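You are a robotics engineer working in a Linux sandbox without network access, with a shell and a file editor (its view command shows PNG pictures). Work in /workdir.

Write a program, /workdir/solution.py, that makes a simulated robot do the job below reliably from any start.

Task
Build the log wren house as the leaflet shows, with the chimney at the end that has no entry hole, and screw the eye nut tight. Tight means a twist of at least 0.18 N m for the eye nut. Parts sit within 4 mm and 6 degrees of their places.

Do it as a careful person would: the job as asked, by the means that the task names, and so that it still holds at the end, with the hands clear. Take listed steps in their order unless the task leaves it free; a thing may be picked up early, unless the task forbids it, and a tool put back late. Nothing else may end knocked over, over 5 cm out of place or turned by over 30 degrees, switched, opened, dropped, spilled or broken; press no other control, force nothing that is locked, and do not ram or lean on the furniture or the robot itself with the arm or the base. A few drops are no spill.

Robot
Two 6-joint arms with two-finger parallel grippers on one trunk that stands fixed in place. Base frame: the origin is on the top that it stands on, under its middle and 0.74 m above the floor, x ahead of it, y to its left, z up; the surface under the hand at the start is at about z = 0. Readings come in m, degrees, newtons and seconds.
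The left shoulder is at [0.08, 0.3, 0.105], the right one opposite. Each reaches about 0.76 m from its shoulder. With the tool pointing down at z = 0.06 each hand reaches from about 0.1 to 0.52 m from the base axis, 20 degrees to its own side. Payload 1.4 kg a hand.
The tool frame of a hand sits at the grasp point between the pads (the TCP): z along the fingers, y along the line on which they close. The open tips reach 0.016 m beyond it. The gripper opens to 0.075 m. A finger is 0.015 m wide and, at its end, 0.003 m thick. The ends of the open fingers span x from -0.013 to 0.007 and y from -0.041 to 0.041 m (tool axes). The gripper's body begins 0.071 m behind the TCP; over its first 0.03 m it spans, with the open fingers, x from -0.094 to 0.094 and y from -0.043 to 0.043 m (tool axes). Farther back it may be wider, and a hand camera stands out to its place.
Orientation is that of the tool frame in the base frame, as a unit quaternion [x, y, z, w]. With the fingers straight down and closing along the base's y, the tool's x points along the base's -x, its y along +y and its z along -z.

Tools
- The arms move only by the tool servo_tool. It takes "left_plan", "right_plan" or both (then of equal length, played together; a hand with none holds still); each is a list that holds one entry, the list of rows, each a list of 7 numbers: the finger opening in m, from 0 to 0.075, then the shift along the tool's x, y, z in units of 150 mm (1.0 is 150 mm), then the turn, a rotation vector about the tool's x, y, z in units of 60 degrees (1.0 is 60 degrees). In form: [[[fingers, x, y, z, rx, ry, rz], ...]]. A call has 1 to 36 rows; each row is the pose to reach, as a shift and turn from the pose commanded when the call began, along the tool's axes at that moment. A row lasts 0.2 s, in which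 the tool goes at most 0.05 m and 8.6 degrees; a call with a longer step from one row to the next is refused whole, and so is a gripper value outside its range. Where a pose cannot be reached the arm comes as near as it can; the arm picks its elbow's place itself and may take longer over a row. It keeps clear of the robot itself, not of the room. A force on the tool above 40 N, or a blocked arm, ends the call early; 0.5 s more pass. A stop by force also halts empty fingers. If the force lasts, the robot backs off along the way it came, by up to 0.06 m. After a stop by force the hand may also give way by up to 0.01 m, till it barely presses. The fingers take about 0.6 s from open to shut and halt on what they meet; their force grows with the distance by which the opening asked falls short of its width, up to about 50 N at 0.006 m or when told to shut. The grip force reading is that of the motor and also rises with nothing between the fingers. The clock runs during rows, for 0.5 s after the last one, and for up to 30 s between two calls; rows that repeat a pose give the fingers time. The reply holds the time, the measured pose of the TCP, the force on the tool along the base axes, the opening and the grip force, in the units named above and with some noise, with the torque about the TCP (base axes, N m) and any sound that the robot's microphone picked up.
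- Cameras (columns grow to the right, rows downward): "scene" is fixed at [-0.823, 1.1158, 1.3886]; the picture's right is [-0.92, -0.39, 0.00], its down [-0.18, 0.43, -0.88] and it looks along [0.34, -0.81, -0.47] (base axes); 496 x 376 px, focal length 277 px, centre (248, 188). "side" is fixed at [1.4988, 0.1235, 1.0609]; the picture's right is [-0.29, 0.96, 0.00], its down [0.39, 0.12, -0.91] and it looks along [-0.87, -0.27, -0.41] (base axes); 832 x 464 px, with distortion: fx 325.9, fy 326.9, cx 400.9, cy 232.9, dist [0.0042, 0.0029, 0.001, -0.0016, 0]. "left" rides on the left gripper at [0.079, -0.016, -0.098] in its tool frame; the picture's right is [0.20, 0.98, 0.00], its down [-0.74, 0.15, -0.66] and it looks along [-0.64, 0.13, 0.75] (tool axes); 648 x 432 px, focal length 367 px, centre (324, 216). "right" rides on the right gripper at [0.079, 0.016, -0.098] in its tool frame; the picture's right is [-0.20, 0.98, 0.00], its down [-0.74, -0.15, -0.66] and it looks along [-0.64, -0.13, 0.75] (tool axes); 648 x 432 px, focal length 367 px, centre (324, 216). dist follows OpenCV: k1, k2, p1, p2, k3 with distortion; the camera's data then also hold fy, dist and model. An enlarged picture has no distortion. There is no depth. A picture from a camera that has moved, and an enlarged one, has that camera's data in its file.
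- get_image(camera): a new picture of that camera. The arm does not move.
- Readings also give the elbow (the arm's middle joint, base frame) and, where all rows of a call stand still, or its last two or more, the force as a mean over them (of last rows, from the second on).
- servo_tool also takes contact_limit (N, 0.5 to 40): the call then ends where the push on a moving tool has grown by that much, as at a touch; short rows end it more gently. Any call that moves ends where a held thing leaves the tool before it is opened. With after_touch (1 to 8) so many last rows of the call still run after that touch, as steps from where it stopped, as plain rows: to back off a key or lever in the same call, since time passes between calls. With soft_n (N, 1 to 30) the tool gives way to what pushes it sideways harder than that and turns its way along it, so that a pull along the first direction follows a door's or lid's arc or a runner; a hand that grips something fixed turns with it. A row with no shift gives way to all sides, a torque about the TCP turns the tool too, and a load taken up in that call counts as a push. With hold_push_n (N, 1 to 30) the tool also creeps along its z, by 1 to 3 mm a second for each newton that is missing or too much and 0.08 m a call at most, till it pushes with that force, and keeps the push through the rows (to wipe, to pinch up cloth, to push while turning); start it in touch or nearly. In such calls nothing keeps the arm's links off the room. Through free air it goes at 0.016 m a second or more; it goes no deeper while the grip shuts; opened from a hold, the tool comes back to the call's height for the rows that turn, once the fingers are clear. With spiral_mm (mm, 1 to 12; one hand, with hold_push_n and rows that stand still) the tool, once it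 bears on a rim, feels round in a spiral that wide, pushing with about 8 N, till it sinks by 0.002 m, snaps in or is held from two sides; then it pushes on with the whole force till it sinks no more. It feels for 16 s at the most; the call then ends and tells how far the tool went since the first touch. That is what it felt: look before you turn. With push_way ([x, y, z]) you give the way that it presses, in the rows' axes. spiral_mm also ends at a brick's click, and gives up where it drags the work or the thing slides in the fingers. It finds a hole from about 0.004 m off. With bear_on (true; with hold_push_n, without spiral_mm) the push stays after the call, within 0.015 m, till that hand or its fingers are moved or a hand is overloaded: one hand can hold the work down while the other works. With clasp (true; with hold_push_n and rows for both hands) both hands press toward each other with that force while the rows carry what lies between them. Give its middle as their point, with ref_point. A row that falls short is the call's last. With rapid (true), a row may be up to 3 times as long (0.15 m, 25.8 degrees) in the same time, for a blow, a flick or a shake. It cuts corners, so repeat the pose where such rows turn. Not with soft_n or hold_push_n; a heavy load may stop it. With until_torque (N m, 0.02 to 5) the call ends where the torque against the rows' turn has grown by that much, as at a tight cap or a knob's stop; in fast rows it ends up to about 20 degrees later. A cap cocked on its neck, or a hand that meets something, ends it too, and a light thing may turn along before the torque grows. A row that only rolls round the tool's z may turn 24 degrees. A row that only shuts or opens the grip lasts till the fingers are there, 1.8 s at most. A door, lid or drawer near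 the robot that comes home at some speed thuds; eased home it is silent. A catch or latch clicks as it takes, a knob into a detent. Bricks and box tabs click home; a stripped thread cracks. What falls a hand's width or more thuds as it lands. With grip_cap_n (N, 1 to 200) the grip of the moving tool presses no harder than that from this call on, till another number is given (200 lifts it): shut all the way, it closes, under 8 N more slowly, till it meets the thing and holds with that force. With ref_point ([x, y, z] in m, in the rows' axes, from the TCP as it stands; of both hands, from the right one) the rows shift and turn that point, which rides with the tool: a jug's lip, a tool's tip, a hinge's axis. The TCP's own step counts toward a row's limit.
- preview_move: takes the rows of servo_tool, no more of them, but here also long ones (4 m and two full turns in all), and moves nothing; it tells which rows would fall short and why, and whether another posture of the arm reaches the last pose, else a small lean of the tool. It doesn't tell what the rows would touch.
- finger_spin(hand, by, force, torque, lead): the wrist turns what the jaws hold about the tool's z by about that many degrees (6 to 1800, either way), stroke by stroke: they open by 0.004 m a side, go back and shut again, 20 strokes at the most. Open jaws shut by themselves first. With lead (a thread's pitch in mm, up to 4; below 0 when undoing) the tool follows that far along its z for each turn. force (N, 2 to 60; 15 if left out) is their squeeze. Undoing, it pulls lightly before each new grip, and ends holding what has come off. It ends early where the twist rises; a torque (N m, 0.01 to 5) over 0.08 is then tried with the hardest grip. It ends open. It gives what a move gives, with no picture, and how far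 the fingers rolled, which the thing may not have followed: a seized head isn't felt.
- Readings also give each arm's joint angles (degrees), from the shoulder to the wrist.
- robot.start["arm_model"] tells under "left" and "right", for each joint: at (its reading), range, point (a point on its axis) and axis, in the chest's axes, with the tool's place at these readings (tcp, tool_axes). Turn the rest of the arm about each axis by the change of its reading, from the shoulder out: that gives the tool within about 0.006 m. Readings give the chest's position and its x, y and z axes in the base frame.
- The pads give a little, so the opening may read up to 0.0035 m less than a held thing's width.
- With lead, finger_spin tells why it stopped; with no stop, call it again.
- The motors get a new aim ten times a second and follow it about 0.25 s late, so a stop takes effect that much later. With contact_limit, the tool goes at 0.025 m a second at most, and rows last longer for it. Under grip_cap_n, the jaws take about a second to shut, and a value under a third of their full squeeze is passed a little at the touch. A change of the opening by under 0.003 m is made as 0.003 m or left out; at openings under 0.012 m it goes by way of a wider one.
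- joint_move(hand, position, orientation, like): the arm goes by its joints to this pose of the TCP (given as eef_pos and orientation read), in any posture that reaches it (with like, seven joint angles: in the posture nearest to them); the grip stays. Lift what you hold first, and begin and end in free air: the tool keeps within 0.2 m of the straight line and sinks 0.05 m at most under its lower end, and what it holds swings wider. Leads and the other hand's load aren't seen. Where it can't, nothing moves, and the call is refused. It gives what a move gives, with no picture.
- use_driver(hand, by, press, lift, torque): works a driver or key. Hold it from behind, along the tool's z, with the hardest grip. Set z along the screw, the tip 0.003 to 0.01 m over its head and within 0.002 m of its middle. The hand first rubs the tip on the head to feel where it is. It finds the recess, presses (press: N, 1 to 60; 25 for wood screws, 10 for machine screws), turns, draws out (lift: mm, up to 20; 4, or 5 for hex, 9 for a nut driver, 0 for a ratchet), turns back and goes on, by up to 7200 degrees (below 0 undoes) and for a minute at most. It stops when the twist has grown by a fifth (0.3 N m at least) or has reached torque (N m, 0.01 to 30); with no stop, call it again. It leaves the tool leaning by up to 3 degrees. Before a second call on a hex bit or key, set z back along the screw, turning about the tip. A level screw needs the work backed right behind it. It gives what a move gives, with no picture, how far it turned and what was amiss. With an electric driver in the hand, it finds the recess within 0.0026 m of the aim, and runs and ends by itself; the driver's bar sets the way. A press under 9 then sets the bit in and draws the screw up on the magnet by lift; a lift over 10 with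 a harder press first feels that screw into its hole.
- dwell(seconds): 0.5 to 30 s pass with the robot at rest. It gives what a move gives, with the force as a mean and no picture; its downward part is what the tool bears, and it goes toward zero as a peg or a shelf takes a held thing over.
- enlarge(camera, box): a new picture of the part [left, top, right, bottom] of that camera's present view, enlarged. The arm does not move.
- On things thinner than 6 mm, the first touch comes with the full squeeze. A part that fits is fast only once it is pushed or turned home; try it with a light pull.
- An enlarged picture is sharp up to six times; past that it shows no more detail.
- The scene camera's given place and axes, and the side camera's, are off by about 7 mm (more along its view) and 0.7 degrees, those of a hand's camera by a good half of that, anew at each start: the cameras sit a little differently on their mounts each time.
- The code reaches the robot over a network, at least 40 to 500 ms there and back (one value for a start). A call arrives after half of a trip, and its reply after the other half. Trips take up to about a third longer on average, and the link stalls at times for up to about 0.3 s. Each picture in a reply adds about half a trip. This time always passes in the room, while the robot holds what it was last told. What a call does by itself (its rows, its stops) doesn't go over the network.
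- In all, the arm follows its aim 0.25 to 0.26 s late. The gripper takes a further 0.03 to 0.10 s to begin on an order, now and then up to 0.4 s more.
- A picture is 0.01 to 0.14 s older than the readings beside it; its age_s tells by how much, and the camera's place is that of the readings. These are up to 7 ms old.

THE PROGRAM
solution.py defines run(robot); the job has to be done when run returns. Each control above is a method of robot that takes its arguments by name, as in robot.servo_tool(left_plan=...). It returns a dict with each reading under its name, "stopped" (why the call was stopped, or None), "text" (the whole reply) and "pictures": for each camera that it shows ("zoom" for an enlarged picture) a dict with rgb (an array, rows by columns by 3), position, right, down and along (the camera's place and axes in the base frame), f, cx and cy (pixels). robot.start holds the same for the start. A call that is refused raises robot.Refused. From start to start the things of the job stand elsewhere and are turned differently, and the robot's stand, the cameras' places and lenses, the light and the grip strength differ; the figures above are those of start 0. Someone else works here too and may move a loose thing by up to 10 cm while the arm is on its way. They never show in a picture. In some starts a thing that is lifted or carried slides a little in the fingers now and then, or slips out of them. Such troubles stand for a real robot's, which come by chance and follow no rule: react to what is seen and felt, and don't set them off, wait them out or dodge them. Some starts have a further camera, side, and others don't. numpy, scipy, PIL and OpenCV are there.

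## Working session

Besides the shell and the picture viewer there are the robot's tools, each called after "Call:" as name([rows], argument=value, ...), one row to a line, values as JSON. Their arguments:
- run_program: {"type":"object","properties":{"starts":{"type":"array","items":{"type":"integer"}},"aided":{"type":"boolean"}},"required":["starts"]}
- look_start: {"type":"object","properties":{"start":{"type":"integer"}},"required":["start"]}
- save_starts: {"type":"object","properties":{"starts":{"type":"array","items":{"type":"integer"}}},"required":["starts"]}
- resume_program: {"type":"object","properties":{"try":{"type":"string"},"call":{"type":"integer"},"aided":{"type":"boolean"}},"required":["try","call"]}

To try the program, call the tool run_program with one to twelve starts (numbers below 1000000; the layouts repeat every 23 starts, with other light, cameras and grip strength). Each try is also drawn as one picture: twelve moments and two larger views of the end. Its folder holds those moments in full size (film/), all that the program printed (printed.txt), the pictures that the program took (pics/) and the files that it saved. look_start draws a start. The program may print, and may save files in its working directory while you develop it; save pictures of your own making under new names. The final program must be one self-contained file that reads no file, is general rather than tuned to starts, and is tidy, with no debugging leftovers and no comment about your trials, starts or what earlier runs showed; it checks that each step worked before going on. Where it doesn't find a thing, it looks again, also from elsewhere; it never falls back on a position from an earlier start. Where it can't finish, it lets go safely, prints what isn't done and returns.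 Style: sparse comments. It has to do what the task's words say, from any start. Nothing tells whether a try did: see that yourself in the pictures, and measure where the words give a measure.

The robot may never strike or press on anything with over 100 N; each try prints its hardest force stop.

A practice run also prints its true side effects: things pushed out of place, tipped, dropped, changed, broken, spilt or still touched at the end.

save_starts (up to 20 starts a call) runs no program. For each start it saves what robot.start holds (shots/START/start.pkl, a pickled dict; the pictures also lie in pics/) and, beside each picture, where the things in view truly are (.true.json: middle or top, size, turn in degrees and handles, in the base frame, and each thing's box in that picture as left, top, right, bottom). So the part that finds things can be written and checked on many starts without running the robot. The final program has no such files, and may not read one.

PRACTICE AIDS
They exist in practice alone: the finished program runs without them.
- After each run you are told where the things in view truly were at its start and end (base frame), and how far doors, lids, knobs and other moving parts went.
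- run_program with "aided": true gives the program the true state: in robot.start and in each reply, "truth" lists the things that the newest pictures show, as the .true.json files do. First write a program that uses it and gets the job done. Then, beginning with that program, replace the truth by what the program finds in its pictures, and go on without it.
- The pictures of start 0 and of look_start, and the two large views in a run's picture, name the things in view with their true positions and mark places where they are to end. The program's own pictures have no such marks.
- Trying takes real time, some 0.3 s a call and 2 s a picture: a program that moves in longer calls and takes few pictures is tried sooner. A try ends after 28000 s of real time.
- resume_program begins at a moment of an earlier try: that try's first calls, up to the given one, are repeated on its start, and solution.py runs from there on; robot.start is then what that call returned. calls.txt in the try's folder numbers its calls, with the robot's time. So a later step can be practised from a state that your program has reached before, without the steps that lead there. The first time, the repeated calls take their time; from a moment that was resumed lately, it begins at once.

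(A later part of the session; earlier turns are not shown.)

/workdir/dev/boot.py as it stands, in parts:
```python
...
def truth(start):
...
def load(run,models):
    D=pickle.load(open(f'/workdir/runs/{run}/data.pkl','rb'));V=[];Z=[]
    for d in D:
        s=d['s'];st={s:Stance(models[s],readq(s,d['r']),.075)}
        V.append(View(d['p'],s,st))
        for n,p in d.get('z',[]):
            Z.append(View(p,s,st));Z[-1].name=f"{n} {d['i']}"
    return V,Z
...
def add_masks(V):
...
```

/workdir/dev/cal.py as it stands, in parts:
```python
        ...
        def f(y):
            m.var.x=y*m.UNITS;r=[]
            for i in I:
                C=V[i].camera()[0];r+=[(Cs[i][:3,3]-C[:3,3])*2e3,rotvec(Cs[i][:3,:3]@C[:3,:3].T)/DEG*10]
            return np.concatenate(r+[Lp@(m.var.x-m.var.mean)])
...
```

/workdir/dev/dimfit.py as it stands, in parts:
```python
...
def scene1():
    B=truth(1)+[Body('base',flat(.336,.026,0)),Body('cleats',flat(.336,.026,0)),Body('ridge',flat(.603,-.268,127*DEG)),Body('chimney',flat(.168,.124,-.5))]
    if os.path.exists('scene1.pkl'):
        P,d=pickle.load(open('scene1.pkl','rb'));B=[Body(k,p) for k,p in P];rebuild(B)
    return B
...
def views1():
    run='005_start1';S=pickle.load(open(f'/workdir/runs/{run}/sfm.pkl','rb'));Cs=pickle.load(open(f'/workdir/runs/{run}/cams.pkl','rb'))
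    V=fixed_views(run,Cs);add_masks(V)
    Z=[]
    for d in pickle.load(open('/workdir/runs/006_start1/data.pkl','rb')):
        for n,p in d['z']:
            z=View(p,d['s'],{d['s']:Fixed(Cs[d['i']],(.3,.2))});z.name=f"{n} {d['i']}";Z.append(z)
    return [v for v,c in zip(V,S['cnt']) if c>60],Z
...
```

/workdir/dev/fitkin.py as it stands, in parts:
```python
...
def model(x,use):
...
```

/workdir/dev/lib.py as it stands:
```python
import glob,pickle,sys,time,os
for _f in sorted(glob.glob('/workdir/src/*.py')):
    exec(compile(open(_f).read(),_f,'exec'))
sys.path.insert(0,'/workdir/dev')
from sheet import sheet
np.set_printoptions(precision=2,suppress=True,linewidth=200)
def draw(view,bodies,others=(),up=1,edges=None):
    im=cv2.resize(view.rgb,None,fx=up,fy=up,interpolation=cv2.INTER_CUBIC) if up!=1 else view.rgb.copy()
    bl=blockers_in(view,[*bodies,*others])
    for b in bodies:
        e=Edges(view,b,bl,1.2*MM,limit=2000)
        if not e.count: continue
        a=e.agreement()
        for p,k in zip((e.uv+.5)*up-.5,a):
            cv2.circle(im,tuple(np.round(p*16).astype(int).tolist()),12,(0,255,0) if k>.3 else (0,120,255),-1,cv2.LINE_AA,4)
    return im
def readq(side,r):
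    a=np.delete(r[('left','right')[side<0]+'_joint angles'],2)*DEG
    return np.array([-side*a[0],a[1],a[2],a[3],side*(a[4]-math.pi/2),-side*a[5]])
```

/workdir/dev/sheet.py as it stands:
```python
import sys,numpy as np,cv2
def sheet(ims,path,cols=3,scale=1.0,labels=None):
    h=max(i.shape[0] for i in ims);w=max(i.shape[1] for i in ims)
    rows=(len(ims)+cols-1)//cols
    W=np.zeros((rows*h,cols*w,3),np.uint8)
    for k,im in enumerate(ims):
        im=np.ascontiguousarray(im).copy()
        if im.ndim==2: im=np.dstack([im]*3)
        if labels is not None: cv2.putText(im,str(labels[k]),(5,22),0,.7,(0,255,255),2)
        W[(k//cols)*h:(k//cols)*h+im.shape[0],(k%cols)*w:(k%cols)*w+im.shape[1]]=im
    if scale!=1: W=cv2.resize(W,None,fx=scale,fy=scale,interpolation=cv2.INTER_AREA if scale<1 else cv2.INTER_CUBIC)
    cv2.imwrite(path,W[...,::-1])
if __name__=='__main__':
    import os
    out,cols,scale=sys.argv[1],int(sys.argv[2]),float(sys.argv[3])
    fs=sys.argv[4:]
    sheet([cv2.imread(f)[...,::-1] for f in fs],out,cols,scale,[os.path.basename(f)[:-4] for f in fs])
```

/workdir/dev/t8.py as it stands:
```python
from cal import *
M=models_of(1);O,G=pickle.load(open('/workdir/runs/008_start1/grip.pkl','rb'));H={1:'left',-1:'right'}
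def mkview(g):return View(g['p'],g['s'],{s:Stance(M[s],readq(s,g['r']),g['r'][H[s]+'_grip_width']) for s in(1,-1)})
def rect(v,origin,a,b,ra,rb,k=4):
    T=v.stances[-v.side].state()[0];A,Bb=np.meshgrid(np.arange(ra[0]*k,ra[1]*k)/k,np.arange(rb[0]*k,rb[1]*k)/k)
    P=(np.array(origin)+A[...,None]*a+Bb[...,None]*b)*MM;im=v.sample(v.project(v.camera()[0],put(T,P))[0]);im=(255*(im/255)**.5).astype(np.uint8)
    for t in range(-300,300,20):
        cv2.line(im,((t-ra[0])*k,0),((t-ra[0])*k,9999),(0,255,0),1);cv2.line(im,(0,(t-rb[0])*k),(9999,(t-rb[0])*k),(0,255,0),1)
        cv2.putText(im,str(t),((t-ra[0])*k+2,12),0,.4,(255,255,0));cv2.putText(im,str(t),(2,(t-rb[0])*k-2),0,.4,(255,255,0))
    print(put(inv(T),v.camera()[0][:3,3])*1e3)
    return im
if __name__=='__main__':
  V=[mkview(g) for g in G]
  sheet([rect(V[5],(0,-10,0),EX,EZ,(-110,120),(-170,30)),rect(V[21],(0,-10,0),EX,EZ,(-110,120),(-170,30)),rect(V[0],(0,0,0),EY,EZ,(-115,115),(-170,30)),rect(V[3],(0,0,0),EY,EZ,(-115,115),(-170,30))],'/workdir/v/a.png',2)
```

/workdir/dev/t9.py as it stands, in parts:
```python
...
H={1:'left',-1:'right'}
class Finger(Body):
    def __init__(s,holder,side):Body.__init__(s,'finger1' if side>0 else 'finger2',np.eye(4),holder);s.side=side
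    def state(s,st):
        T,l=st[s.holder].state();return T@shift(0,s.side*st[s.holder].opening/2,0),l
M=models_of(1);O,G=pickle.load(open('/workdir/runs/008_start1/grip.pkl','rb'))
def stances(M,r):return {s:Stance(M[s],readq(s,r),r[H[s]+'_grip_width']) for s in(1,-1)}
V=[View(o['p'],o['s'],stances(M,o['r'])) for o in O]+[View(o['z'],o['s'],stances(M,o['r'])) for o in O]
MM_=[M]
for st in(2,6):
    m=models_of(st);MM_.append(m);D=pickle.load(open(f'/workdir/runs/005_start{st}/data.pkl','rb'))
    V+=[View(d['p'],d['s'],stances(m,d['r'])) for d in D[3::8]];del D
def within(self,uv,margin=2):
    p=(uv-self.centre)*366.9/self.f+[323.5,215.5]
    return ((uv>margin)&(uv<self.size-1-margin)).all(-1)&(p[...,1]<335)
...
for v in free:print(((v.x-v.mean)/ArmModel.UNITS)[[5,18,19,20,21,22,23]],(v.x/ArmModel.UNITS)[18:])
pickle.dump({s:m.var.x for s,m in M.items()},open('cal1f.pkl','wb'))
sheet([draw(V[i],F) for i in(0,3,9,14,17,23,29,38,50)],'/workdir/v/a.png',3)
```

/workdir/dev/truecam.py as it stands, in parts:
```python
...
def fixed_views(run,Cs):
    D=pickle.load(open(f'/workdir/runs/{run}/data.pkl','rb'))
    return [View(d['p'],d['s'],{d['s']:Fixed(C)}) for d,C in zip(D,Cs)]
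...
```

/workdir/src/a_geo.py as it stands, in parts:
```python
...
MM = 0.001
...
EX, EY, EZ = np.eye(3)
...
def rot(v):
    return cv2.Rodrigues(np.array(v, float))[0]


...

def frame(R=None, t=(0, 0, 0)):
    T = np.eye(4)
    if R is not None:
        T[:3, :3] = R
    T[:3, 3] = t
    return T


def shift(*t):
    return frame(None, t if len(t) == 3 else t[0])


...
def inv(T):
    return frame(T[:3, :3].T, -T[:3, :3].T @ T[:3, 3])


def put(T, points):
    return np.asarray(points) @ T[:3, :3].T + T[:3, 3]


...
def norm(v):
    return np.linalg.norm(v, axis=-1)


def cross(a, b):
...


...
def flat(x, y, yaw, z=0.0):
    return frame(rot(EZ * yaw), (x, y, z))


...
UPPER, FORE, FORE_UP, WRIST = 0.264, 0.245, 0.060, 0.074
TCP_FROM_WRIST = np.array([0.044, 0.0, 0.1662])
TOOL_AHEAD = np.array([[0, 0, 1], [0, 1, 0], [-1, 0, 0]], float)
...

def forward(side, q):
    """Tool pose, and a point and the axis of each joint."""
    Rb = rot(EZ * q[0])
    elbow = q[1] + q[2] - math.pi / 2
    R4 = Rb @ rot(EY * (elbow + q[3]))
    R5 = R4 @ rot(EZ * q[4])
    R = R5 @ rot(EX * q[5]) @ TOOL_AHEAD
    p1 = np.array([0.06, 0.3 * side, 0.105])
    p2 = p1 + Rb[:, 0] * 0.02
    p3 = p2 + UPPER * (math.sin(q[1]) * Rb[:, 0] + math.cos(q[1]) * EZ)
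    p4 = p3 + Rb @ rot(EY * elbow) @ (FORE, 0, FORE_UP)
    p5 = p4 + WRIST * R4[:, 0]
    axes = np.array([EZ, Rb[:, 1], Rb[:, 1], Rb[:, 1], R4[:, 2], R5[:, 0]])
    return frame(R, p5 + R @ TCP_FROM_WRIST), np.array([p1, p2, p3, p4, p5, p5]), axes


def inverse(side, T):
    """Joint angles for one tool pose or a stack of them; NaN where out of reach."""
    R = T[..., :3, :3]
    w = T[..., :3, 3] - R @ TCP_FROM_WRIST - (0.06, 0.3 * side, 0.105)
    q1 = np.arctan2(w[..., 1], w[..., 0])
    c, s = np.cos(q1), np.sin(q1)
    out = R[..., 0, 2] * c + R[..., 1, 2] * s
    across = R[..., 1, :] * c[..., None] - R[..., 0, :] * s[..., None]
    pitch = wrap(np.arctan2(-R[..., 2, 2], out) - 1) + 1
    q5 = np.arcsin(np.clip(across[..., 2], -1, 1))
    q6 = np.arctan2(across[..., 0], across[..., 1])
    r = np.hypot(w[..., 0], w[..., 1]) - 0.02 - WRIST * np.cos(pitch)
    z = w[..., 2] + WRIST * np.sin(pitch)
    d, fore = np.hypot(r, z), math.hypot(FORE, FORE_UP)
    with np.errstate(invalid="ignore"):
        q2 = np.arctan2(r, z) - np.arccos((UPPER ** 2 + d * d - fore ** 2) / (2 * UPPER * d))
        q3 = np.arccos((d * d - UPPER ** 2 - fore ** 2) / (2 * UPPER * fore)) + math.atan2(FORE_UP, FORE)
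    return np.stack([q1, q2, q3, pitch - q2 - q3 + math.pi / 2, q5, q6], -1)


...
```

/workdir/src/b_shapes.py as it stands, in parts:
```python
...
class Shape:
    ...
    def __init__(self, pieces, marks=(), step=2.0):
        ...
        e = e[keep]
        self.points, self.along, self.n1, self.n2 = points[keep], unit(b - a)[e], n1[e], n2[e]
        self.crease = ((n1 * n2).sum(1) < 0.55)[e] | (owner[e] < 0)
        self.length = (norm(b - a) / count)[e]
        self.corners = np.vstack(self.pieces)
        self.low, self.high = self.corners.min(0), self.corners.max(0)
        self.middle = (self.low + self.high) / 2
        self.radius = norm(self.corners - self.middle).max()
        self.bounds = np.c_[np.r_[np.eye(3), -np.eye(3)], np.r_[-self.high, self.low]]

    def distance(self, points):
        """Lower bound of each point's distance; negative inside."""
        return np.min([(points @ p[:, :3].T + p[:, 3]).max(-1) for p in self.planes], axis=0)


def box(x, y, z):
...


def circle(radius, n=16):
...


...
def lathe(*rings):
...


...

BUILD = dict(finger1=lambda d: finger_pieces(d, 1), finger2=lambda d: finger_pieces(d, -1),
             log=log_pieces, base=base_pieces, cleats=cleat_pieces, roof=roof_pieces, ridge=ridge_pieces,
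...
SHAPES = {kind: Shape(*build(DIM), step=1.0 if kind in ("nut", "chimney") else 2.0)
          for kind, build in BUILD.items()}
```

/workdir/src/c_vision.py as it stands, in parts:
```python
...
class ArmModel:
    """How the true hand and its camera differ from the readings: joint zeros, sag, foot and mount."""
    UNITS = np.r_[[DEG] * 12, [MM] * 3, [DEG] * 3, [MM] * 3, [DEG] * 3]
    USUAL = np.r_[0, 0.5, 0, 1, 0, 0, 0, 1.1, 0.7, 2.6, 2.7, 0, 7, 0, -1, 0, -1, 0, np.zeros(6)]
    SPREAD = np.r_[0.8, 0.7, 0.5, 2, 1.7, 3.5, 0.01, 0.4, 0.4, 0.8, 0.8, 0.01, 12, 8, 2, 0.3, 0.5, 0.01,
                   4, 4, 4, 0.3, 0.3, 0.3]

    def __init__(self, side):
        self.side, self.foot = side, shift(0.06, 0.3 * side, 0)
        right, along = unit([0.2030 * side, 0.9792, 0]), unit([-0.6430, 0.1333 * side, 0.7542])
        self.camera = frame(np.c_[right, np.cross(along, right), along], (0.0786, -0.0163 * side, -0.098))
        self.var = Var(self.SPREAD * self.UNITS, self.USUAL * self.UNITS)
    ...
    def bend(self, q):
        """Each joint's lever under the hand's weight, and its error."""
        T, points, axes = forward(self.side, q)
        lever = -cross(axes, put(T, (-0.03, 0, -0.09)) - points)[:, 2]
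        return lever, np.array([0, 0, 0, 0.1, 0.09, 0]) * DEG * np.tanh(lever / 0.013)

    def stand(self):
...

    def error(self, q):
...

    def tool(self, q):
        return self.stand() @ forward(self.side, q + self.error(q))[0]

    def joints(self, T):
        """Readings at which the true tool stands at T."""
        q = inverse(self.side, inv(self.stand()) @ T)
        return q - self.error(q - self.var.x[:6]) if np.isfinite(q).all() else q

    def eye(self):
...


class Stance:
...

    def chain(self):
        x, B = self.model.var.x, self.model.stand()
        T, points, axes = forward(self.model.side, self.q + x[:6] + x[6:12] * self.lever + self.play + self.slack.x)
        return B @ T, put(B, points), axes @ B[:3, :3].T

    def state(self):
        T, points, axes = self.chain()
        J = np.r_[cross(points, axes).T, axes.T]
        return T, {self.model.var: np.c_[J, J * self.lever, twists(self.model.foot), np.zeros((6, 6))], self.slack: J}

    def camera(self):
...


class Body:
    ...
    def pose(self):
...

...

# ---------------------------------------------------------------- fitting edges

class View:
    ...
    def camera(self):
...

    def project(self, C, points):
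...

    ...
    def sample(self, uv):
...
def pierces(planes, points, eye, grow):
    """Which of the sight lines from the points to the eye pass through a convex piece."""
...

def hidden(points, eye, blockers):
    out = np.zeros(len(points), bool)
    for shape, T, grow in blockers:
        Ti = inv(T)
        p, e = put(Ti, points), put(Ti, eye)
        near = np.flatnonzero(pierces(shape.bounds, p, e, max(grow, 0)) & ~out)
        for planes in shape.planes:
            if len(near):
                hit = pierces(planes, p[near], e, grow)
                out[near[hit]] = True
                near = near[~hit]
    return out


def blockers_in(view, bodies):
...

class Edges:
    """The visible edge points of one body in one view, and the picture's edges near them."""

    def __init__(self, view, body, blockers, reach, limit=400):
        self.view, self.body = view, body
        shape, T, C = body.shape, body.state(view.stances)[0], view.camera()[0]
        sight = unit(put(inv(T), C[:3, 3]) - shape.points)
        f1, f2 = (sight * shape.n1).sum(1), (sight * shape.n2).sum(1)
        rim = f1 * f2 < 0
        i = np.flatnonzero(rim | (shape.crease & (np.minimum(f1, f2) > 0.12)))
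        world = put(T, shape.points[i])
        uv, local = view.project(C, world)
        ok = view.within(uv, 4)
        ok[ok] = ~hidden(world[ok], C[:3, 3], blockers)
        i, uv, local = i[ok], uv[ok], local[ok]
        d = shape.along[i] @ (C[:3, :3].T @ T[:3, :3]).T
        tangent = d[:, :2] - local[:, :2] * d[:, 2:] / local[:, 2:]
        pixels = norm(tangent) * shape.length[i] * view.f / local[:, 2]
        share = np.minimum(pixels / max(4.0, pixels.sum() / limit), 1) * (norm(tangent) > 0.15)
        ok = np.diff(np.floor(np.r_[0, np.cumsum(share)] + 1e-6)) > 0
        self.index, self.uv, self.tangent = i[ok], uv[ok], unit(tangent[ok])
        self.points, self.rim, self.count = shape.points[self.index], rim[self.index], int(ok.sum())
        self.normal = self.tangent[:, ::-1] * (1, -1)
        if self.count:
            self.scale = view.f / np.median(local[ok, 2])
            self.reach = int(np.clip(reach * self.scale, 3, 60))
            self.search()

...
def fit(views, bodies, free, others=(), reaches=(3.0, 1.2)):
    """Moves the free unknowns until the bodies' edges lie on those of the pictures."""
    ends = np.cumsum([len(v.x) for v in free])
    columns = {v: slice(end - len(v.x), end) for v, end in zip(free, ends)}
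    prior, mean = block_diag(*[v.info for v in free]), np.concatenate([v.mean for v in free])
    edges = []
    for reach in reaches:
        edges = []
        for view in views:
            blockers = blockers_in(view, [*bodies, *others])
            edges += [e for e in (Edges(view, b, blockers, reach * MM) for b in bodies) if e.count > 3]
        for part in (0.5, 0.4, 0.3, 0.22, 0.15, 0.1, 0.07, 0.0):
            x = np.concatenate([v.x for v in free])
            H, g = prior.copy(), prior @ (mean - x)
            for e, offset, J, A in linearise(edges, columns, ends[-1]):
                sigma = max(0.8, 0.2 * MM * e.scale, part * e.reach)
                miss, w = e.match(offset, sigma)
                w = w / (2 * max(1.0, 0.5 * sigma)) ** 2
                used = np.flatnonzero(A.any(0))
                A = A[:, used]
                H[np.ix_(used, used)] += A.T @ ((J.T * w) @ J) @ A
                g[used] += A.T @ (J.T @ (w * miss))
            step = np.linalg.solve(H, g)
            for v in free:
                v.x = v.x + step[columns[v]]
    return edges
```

```bash
cd /workdir/dev; cat > t11.py <<'E'
from t8 import *
for s,x in pickle.load(open('cal1f.pkl','rb')).items():M[s].var.x=x
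V=[mkview(g) for g in G];ims=[]
for i in(0,3,5,7,9,11,15,19,25):
    v=V[i];s=-v.side;T,p,a=v.stances[s].chain();C=v.camera()[0];im=(255*(v.rgb/255)**.6).astype(np.uint8)
    S=[(put(T,np.array(c[:3])*MM),c[3]*MM,(0,255,0)) for c in[(-44,0,-105,30),(-44,0,-135,30),(-44,0,-165,30),(-44,0,-185,30),(-80,0,-95,18),(85,-16*s,-108,16)]]
    S+=[(p[4]+a[4]*.062,.036,(255,0,0)),(p[3],.04,(0,128,255)),((p[3]+p[4])/2+a[4]*.045,.035,(255,0,255)),(p[2],.045,(255,255,0))]+[(p[2]+(p[3]-p[2])*t,.04,(255,255,0)) for t in(.25,.5,.75)]
    for c,r,col in S:
        uv,l=v.project(C,c[None])
        if l[0,2]>.03:cv2.circle(im,tuple(uv[0].astype(int).tolist()),int(r*v.f/l[0,2]),col,1)
    ims.append(im)
sheet(ims,'/workdir/v/a.png',3)
E
python3 t11.py
```

```text
(no output)
```

View /workdir/v/a.png

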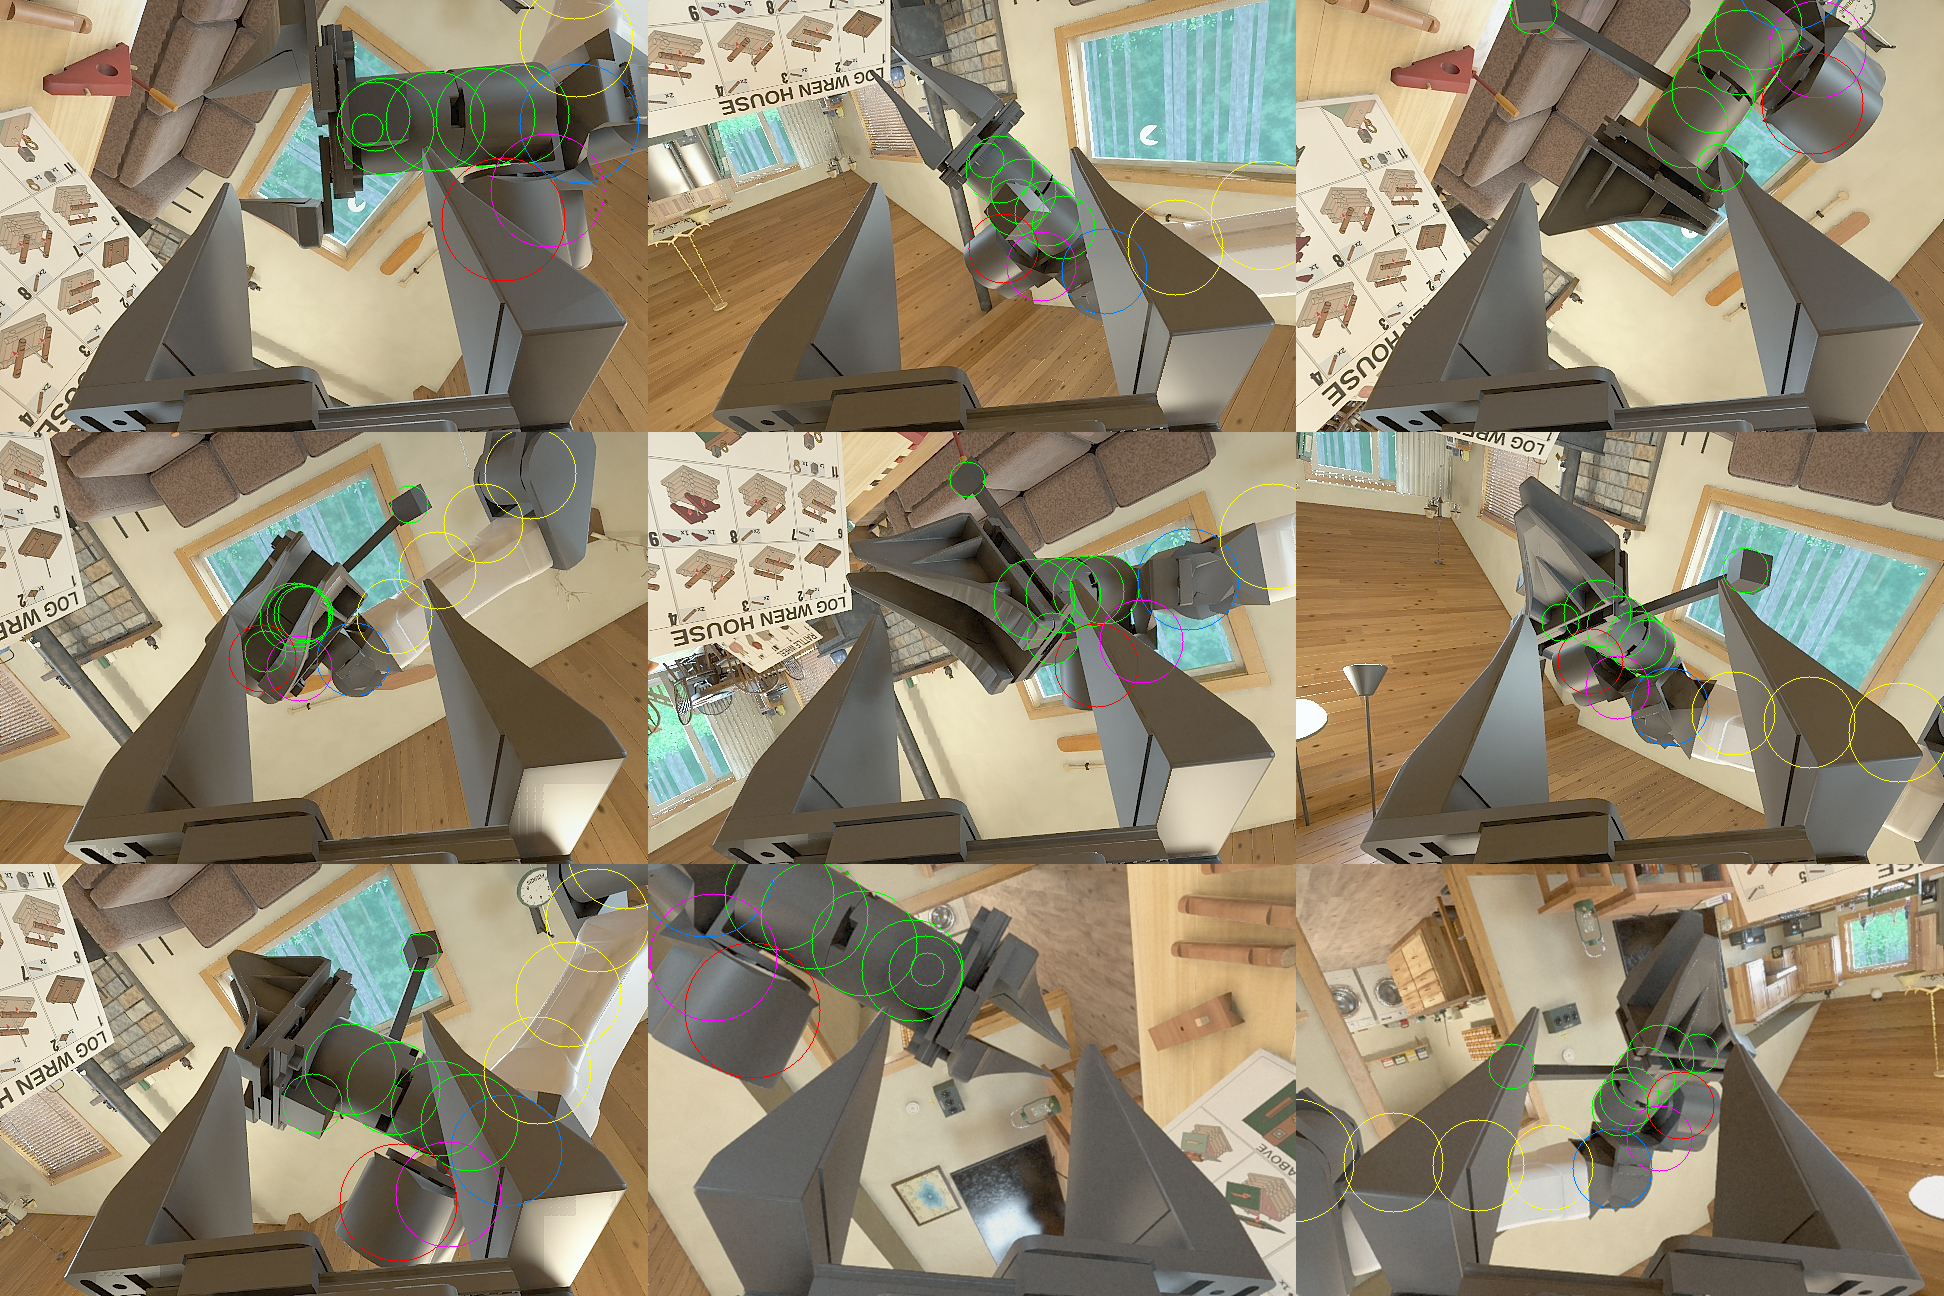

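```bash
cd /workdir/dev; cat > t12.py <<'E'
from dimfit import *
def label(v,B):
    C=v.camera()[0];L=np.zeros(v.rgb.shape[:2],np.uint8)
    uv=v.project(C,np.array([[x,y,0] for x in(.12,.56) for y in(-.38,.4)]))[0]
    xs,ys=np.meshgrid(np.arange(648),np.arange(432));d=np.dstack([(xs-v.centre[0])/v.f,(ys-v.centre[1])/v.f,xs*0+1])@C[:3,:3].T
    P=C[:3,3]-d*C[2,3]/d[...,2:];L[(d[...,2]<0)&(P[...,0]>.14)&(P[...,0]<.56)&(abs(P[...,1])<.4)]=1
    for b in sorted(B,key=lambda b:(b.kind not in('base','cleats'),-norm(b.pose[:3,3]-C[:3,3]))):
        for k,p in enumerate(b.shape.pieces):
            uv=v.project(C,put(b.pose,p))[0]
            if abs(uv).max()>3000:continue
            c=K.index(b.kind if b.kind!='plain' else'entry')+2
            if b.kind=='base' and k or b.kind=='roof' and k:c=99
            cv2.fillConvexPoly(L,cv2.convexHull(uv.round().astype(np.int32)),c)
    ok=cv2.erode(L,np.ones((5,5)))==cv2.dilate(L,np.ones((5,5)));L[~ok|~v.within(np.dstack([xs,ys]))]=0
    return L
K='log base entry roof ridge chimney nut cleats'.split()
COL=[(230,200,0),(255,0,255),(120,60,0),(255,0,0),(0,160,0),(0,0,255),(100,100,100),(0,220,220),(255,140,0)]
ims=[]
for st in(1,2,6):
    run=f'005_start{st}';Cs=pickle.load(open(f'/workdir/runs/{run}/cams.pkl','rb'));V=fixed_views(run,Cs);add_masks(V);B=scene1() if st==1 else truth(st)
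    a=np.full((600,600,3),255,np.uint8);b=a.copy();T=[]
    for v in V[::2]:
        L=label(v,B);c=np.log(cv2.GaussianBlur(v.rgb,(0,0),1).astype(float)+1)
        if (L==1).sum()<3000:continue
        t=np.median(c[L==1],0);T.append(np.exp(t));c=c-t
        for k in range(1,10):
            p=c[L==k];p=p[np.random.permutation(len(p))[:300 if k==1 else 100]]
            u,w,l=p[:,0]-p[:,1],p[:,1]-p[:,2],p.mean(1)
            a[np.clip(300-w*250,0,599).astype(int),np.clip(250+u*300,0,599).astype(int)]=COL[k-1]
            b[np.clip(150-l*150,0,599).astype(int),np.clip(250+u*300,0,599).astype(int)]=COL[k-1]
    for im in(a,b):
        for t in np.arange(-.8,1.2,.2):cv2.line(im,(int(250+t*300),0),(int(250+t*300),8),(0,0,0))
    for t in np.arange(-1,1.2,.2):cv2.line(a,(0,int(300-t*250)),(8,int(300-t*250)),(0,0,0))
    ims+=[a,b];T=np.array(T);print(T.mean(0),T.std(0),np.log(T[:,:2]/T[:,1:]).mean(0),np.log(T[:,:2]/T[:,1:]).std(0))
sheet(ims[::2]+ims[1::2],'/workdir/v/a.png',3)
E
python3 t12.py; cd ..; python3 dev/sheet.py v/b.png 5 .55 $(for i in 0 1 2 3 4 5 6 7 8 9 10 11 12 13 14 15 16 17 18 19; do echo shots/$i/pics/000_right.png; done)
```

```text
[183.65 141.61  84.83] [13.01  9.31  6.23] [0.26 0.51] [0.02 0.02]
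[188.2  146.59  95.7 ] [15.09 13.5  10.  ] [0.25 0.43] [0.03 0.03]
[197.28 148.39  91.46] [21.66 20.68 13.32] [0.29 0.48] [0.03 0.03]
```

View /workdir/v/a.png

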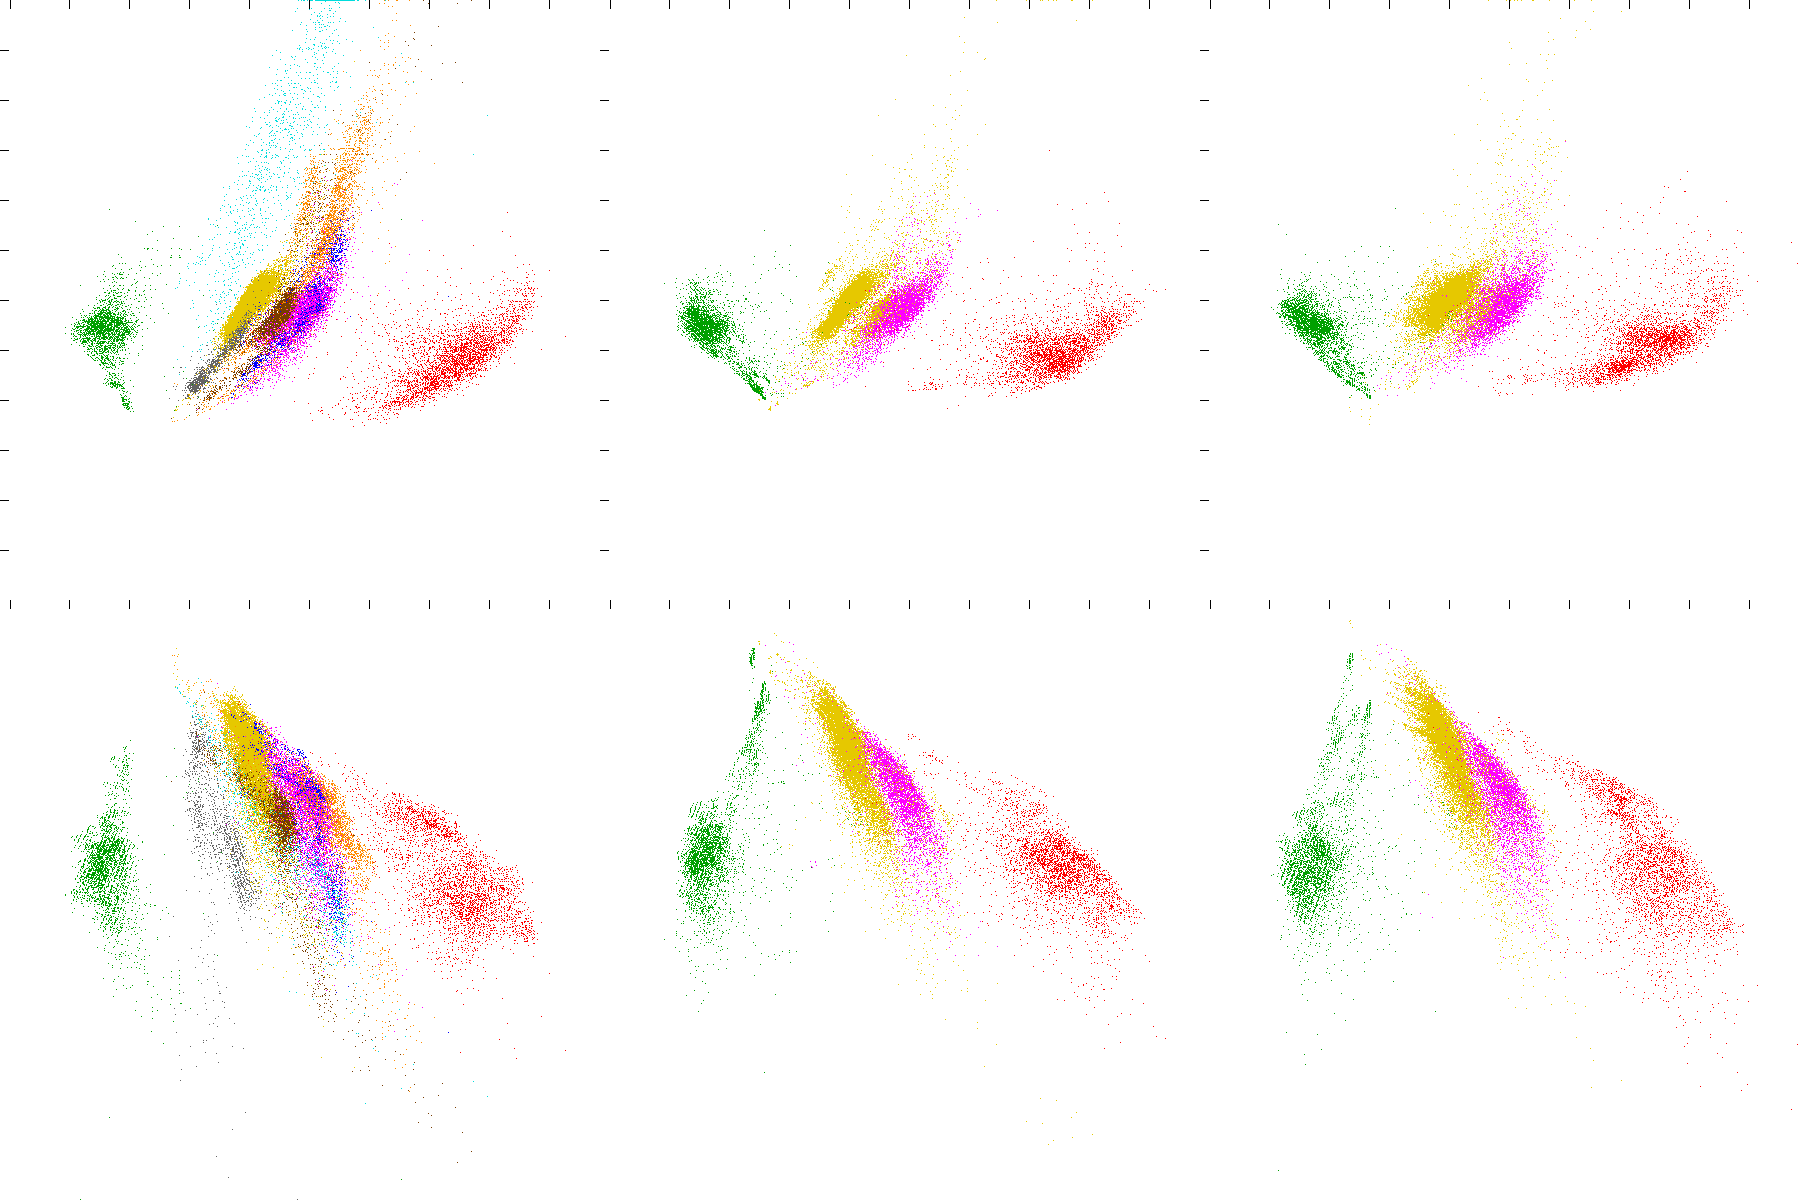

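View /workdir/v/b.png

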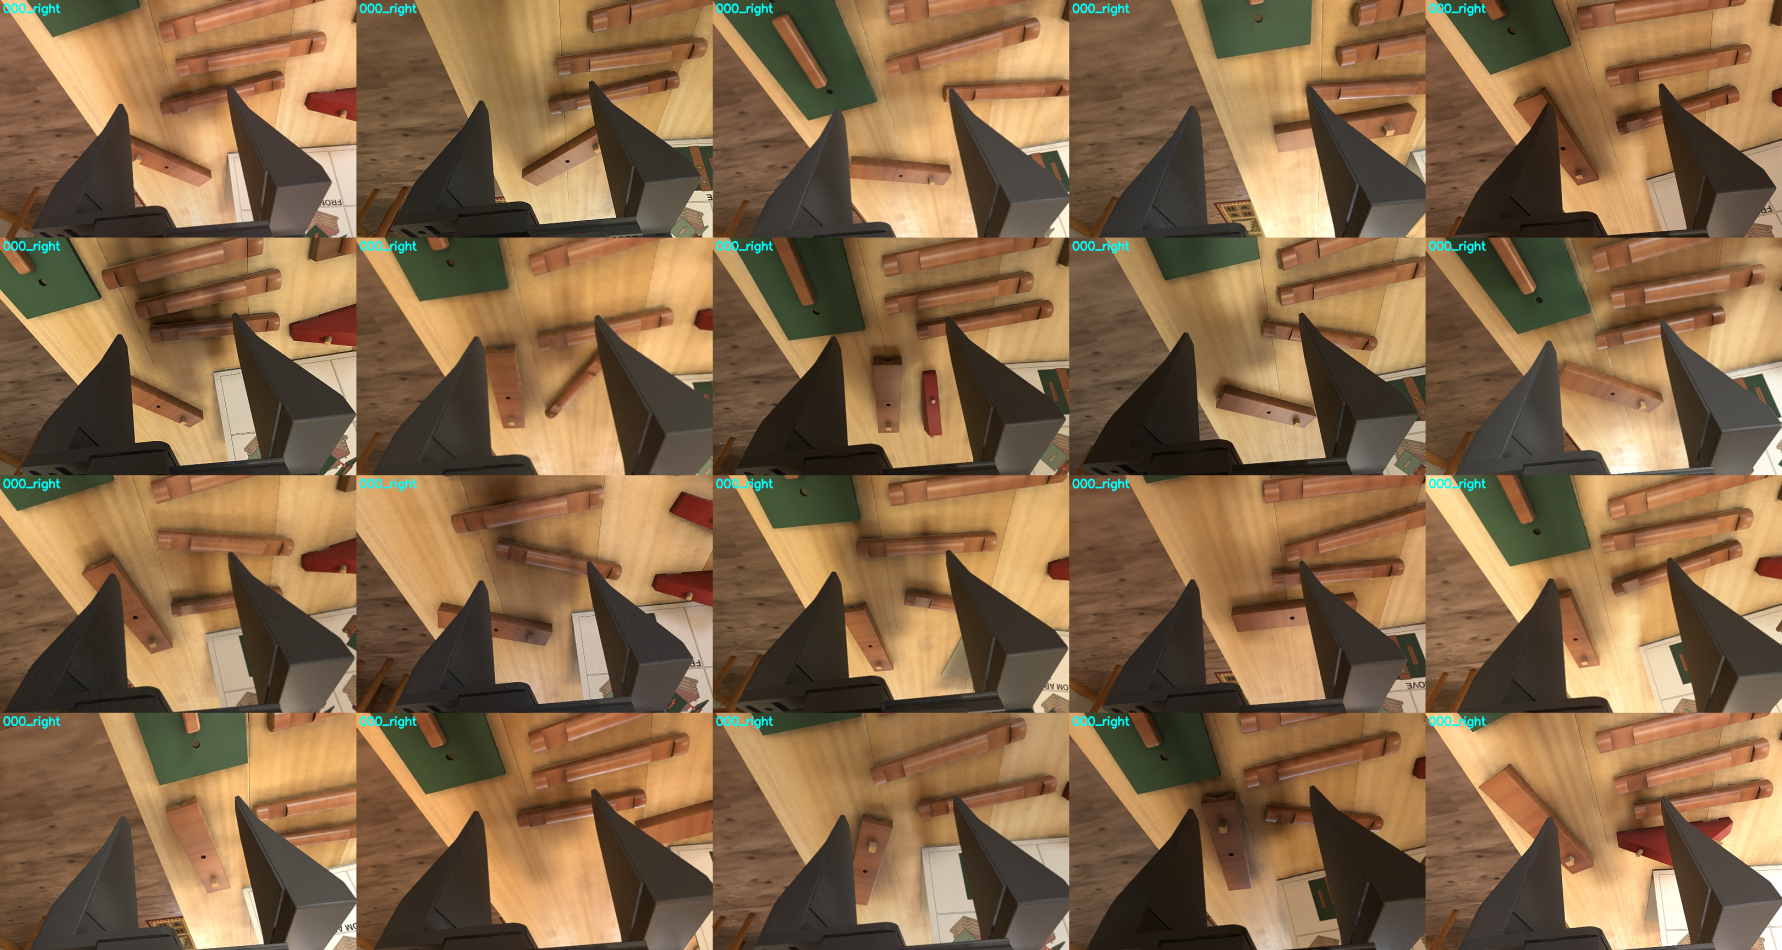

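```bash
cd /workdir; python3 - <<'E'
s=open('src/a_geo.py').read()
a=s.index('def frame(');b=s.index('def shift(')
s=s[:a]+'''def about(axis, angle):
    """Rotation about a coordinate axis, for one angle or a stack of them."""
    c, s = np.cos(angle), np.sin(angle)
    R, i, j = np.zeros(np.shape(angle) + (3, 3)), (axis + 1) % 3, (axis + 2) % 3
    R[..., axis, axis], R[..., i, i], R[..., j, j], R[..., j, i], R[..., i, j] = 1, c, c, s, -s
    return R


def frame(R=np.eye(3), t=(0, 0, 0)):
    T = np.zeros(np.broadcast_shapes(np.shape(R)[:-2], np.shape(t)[:-1]) + (4, 4))
    T[..., :3, :3], T[..., :3, 3], T[..., 3, 3] = R, t, 1
    return T


'''+s[b:]
s=s.replace("return frame(None, t if len(t) == 3 else t[0])","return frame(t=t if len(t) == 3 else t[0])")
s=s.replace('''    return np.asarray(points) @ T[:3, :3].T + T[:3, 3]
''','''    """Points moved by a pose; a stack of poses gives a stack of results."""
    t = T[..., :3, 3] if np.ndim(points) == 1 or T.ndim == 2 else T[..., None, :3, 3]
    return np.asarray(points) @ np.swapaxes(T[..., :3, :3], -1, -2) + t
''')
s=s.replace("return frame(rot(EZ * yaw), (x, y, z))","return frame(about(2, yaw), np.stack(np.broadcast_arrays(x, y, z), -1))")
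a=s.index('def forward(');b=s.index('def inverse(')
s=s[:a]+'''def forward(side, q):
    """Tool pose, and a point and the axis of each joint."""
    q = np.moveaxis(q, -1, 0)
    R1 = about(2, q[0])
    R3 = R1 @ about(1, q[1] + q[2] - math.pi / 2)
    R4 = R3 @ about(1, q[3])
    R5 = R4 @ about(2, q[4])
    R = R5 @ about(0, q[5]) @ TOOL_AHEAD
    p1 = R1[..., 2] * 0.105 + (0.06, 0.3 * side, 0)
    p2 = p1 + R1[..., 0] * 0.02
    p3 = p2 + UPPER * (R1 @ about(1, q[1]))[..., 2]
    p4 = p3 + R3 @ (FORE, 0, FORE_UP)
    p5 = p4 + WRIST * R4[..., 0]
    axes = np.stack([R1[..., 2], R1[..., 1], R1[..., 1], R1[..., 1], R4[..., 2], R5[..., 0]], -2)
    return frame(R, p5 + R @ TCP_FROM_WRIST), np.stack([p1, p2, p3, p4, p5, p5], -2), axes


'''+s[b:]
open('src/a_geo.py','w').write(s)

s=open('src/c_vision.py').read()
s=s.replace("lever = -cross(axes, put(T, (-0.03, 0, -0.09)) - points)[:, 2]","lever = -cross(axes, put(T, (-0.03, 0, -0.09))[..., None, :] - points)[..., 2]")
s=s.replace("return q - self.error(q - self.var.x[:6]) if np.isfinite(q).all() else q","return q - self.error(q - self.var.x[:6])")
s=s.replace("0, 1.1, 0.7, 2.6, 2.7, 0, 7,","0, 0.9, 0.7, 2.9, 3.7, 0, 7,")
s=s.replace('''    def tool(self, q):
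        return self.stand() @ forward(self.side, q + self.error(q))[0]
''','''    def chain(self, q, error=None):
        B = self.stand()
        T, points, axes = forward(self.side, q + (self.error(q) if error is None else error))
        return B @ T, put(B, points), axes @ B[:3, :3].T
''')
a=s.index('    def chain(self):');b=s.index('    def state(self):')
s=s[:a]+'''    def chain(self):
        x = self.model.var.x
        return self.model.chain(self.q, x[:6] + x[6:12] * self.lever + self.play + self.slack.x)

'''+s[b:]
s=s.replace('''# ---------------------------------------------------------------- fitting edges
''','''class Finger(Body):
    def __init__(self, holder, sign):
        super().__init__("finger1" if sign > 0 else "finger2", np.eye(4), holder)
        self.sign = sign

    def state(self, stances):
        T, links = stances[self.holder].state()
        return T @ shift(0, self.sign * stances[self.holder].opening / 2, 0), links


# ---------------------------------------------------------------- fitting edges
''')
a=s.index('def hidden(');b=s.index('class Edges:')
s=s[:a]+'''class Blockers:
    """What may hide an edge in a view: the bodies, both hands and the other arm."""

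    def __init__(self, view, bodies):
        self.eye = view.camera()[0][:3, 3]
        solids = [(b.shape, b.state(view.stances)[0], -0.15 * MM) for b in bodies]
        self.centres, self.radii = np.zeros((0, 3)), np.zeros(0)
        for side, stance in view.stances.items():
            T, points, axes = stance.chain()
            solids.append((SHAPES["palm"], T, 0.0))
            if not any(isinstance(b, Finger) for b in bodies):
                solids += [(f.shape, f.state(view.stances)[0], 1.2 * MM) for f in (Finger(side, 1), Finger(side, -1))]
            if side != view.side:
                self.centres, self.radii = arm_balls(side, T, points, axes)
        self.solids = [(shape, inv(T), grow) for shape, T, grow in solids]

    def hide(self, points):
        ray = points - self.eye
        to_ball = self.centres - self.eye
        t = np.clip(ray @ to_ball.T / (ray * ray).sum(1, keepdims=True), 0, 1)
        out = (norm(t[..., None] * ray[:, None] - to_ball) < self.radii + 3 * MM).any(1)
        for shape, Ti, grow in self.solids:
            p, e = put(Ti, points), put(Ti, self.eye)
            near = np.flatnonzero(pierces(shape.bounds, p, e, max(grow, 0)) & ~out)
            for planes in shape.planes:
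                if len(near):
                    hit = pierces(planes, p[near], e, grow)
                    out[near[hit]] = True
                    near = near[~hit]
        return out


'''+s[b:]
s=s.replace("ok[ok] = ~hidden(world[ok], C[:3, 3], blockers)","if ok.any():\n            ok[ok] = ~blockers.hide(world[ok])").replace("blockers = blockers_in(view, [*bodies, *others])","blockers = Blockers(view, [*bodies, *others])")
open('src/c_vision.py','w').write(s)

s=open('src/b_shapes.py').read()
s=s.replace('''BUILD = dict(finger1''','''def robot_pieces(d):
    mast = [lathe((24, 0), (24, 700)), lathe((58, 0), (58, 22))]
    return mast + [box((-40, 48), (s * 205, s * 395), (0, 22)) + EX * 60 for s in (1, -1)], []


BUILD = dict(palm=lambda d: ([box((-95, 10), 128, (-86, -61))], []), stand=robot_pieces,
             finger1''')
s=s.replace('''        self.bounds = np.c_''','''        self.balls = self.points[np.unique((self.points / (9 * MM)).round(), axis=0, return_index=True)[1]]
        self.bounds = np.c_''')
s=s.replace('''    def distance(self, points):
        """Lower bound of each point's distance; negative inside."""
        return np.min([(points @ p[:, :3].T + p[:, 3]).max(-1) for p in self.planes], axis=0)
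''','''    def distance(self, points, within):
        """Lower bound of each point's distance, tight for those within the given ones; negative inside."""
        d = np.abs(points - self.middle) - (self.high - self.low) / 2
        d = norm(np.maximum(d, 0)) + np.minimum(d.max(-1), 0)
        near = d < within
        if near.any():
            exact = np.min([(points[near] @ p[:, :3].T + p[:, 3]).max(-1) for p in self.planes], axis=0)
            d[near] = np.maximum(d[near], exact)
        return d
''')
s+='''def finger_balls():
    balls = []
    for z in (14.2, 10, 5, 0, -6, -12, -19, -27, -37, -50):
        back, inner, outer = (np.interp(z, (-55, -38, -12, 14), v) for v in (
            (-94, -52, -30.5, -4.5), (3, 2, 1, 0), (25, 18, 7.5, 3)))
        r = (outer - inner) / 2 + 0.3
        count = int((7 - back) / max(5, 1.6 * r)) + 1
        balls += [(x, (inner + outer) / 2, z, r) for x in np.linspace(back + r, 7 - r, count)]
    return np.array(balls) * MM


FINGER_BALLS = finger_balls()
PALM_BALLS = np.array([(x, y, -74, 14) for x in np.linspace(-84, -3, 6) for y in (-31, -10, 10, 31)]) * MM
WRIST_BALLS = np.array([(-44, 0, z, 31) for z in (-100, -130, -160, -185)] + [(-80, 0, -95, 19), (85, -16, -108, 17)]
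                       + [(x, -0.15 * x - 3, 0.1 * x - 118, 7) for x in range(-8, 70, 12)]) * MM


def hand_balls(opening):
    finger = FINGER_BALLS + (0, opening / 2, 0, 0)
    return np.r_[finger, finger * (1, -1, 1, 1), PALM_BALLS]


def arm_balls(side, T, points, axes):
    """Centres and radii of balls that cover an arm behind its fingers."""
    shoulder, elbow, wrist, hand = (points[..., k, :] for k in (1, 2, 3, 4))
    motor = hand + 0.062 * axes[..., 4, :]
    links = [(motor, 0.04), (motor + 0.3 * (wrist - hand), 0.042), (wrist, 0.043), (elbow, 0.06)]
    links += [(elbow + t * (wrist - elbow), 0.044) for t in (0.2, 0.4, 0.6, 0.8)]
    links += [(shoulder + t * (elbow - shoulder), 0.05) for t in (0.3, 0.55, 0.8)]
    centres = np.concatenate([put(T, WRIST_BALLS[:, :3] * (1, side, 1)), np.stack([c for c, _ in links], -2)], -2)
    return centres, np.r_[WRIST_BALLS[:, 3], [r for _, r in links]]


'''
s=s.replace("for kind, build in BUILD.items()}\n\n\n","for kind, build in BUILD.items()}\n\n\n")
open('src/b_shapes.py','w').write(s)
E
tail -50 src/b_shapes.py | head -20
sed -i 's/bl=blockers_in(view,\[\*bodies,\*others\])/bl=Blockers(view,[*bodies,*others])/' dev/lib.py
cd dev; cat > t13.py <<'E'
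from cal import *
import warnings;warnings.simplefilter('ignore')
ims=[]
for st in(1,2,6):
    run=f'005_start{st}';Cs=pickle.load(open(f'/workdir/runs/{run}/cams.pkl','rb'));V=fixed_views(run,Cs);add_masks(V)
    xs,ys=np.meshgrid(np.arange(-.1,.85,.002),np.arange(.55,-.55,-.002));P=np.dstack([xs,ys,xs*0]);L=[]
    for v in V:
        uv,loc=v.project(v.camera()[0],P);im=v.sample(uv).astype(np.float16);im[~v.within(uv)|(norm(loc)>.6)]=np.nan;L.append(im)
    L=np.array(L);im=np.concatenate([np.nan_to_num(np.nanmedian(L[:,k:k+50].astype(np.float32),0)) for k in range(0,550,50)]).astype(np.uint8)
    for t in range(0,550,50):cv2.line(im,(t,0),(t,550),(0,255,255));cv2.line(im,(0,t+25),(550,t+25),(0,255,255))
    ims.append(im);del L,V
sheet(ims,'/workdir/v/a.png',3,1.3)
E
python3 t13.py
```

```text
    return [np.r_[a, b] for a, b in zip(levels, levels[1:])], []


def robot_pieces(d):
    mast = [lathe((24, 0), (24, 700)), lathe((58, 0), (58, 22))]
    return mast + [box((-40, 48), (s * 205, s * 395), (0, 22)) + EX * 60 for s in (1, -1)], []


BUILD = dict(palm=lambda d: ([box((-95, 10), 128, (-86, -61))], []), stand=robot_pieces,
             finger1=lambda d: finger_pieces(d, 1), finger2=lambda d: finger_pieces(d, -1),
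             log=log_pieces, base=base_pieces, cleats=cleat_pieces, roof=roof_pieces, ridge=ridge_pieces,
             plain=lambda d: gable_pieces(d, False), entry=lambda d: gable_pieces(d, True),
             chimney=chimney_pieces, nut=nut_pieces)
SHAPES = {kind: Shape(*build(DIM), step=1.0 if kind in ("nut", "chimney") else 2.0)
          for kind, build in BUILD.items()}


def finger_balls():
    balls = []
    for z in (14.2, 10, 5, 0, -6, -12, -19, -27, -37, -50):
```

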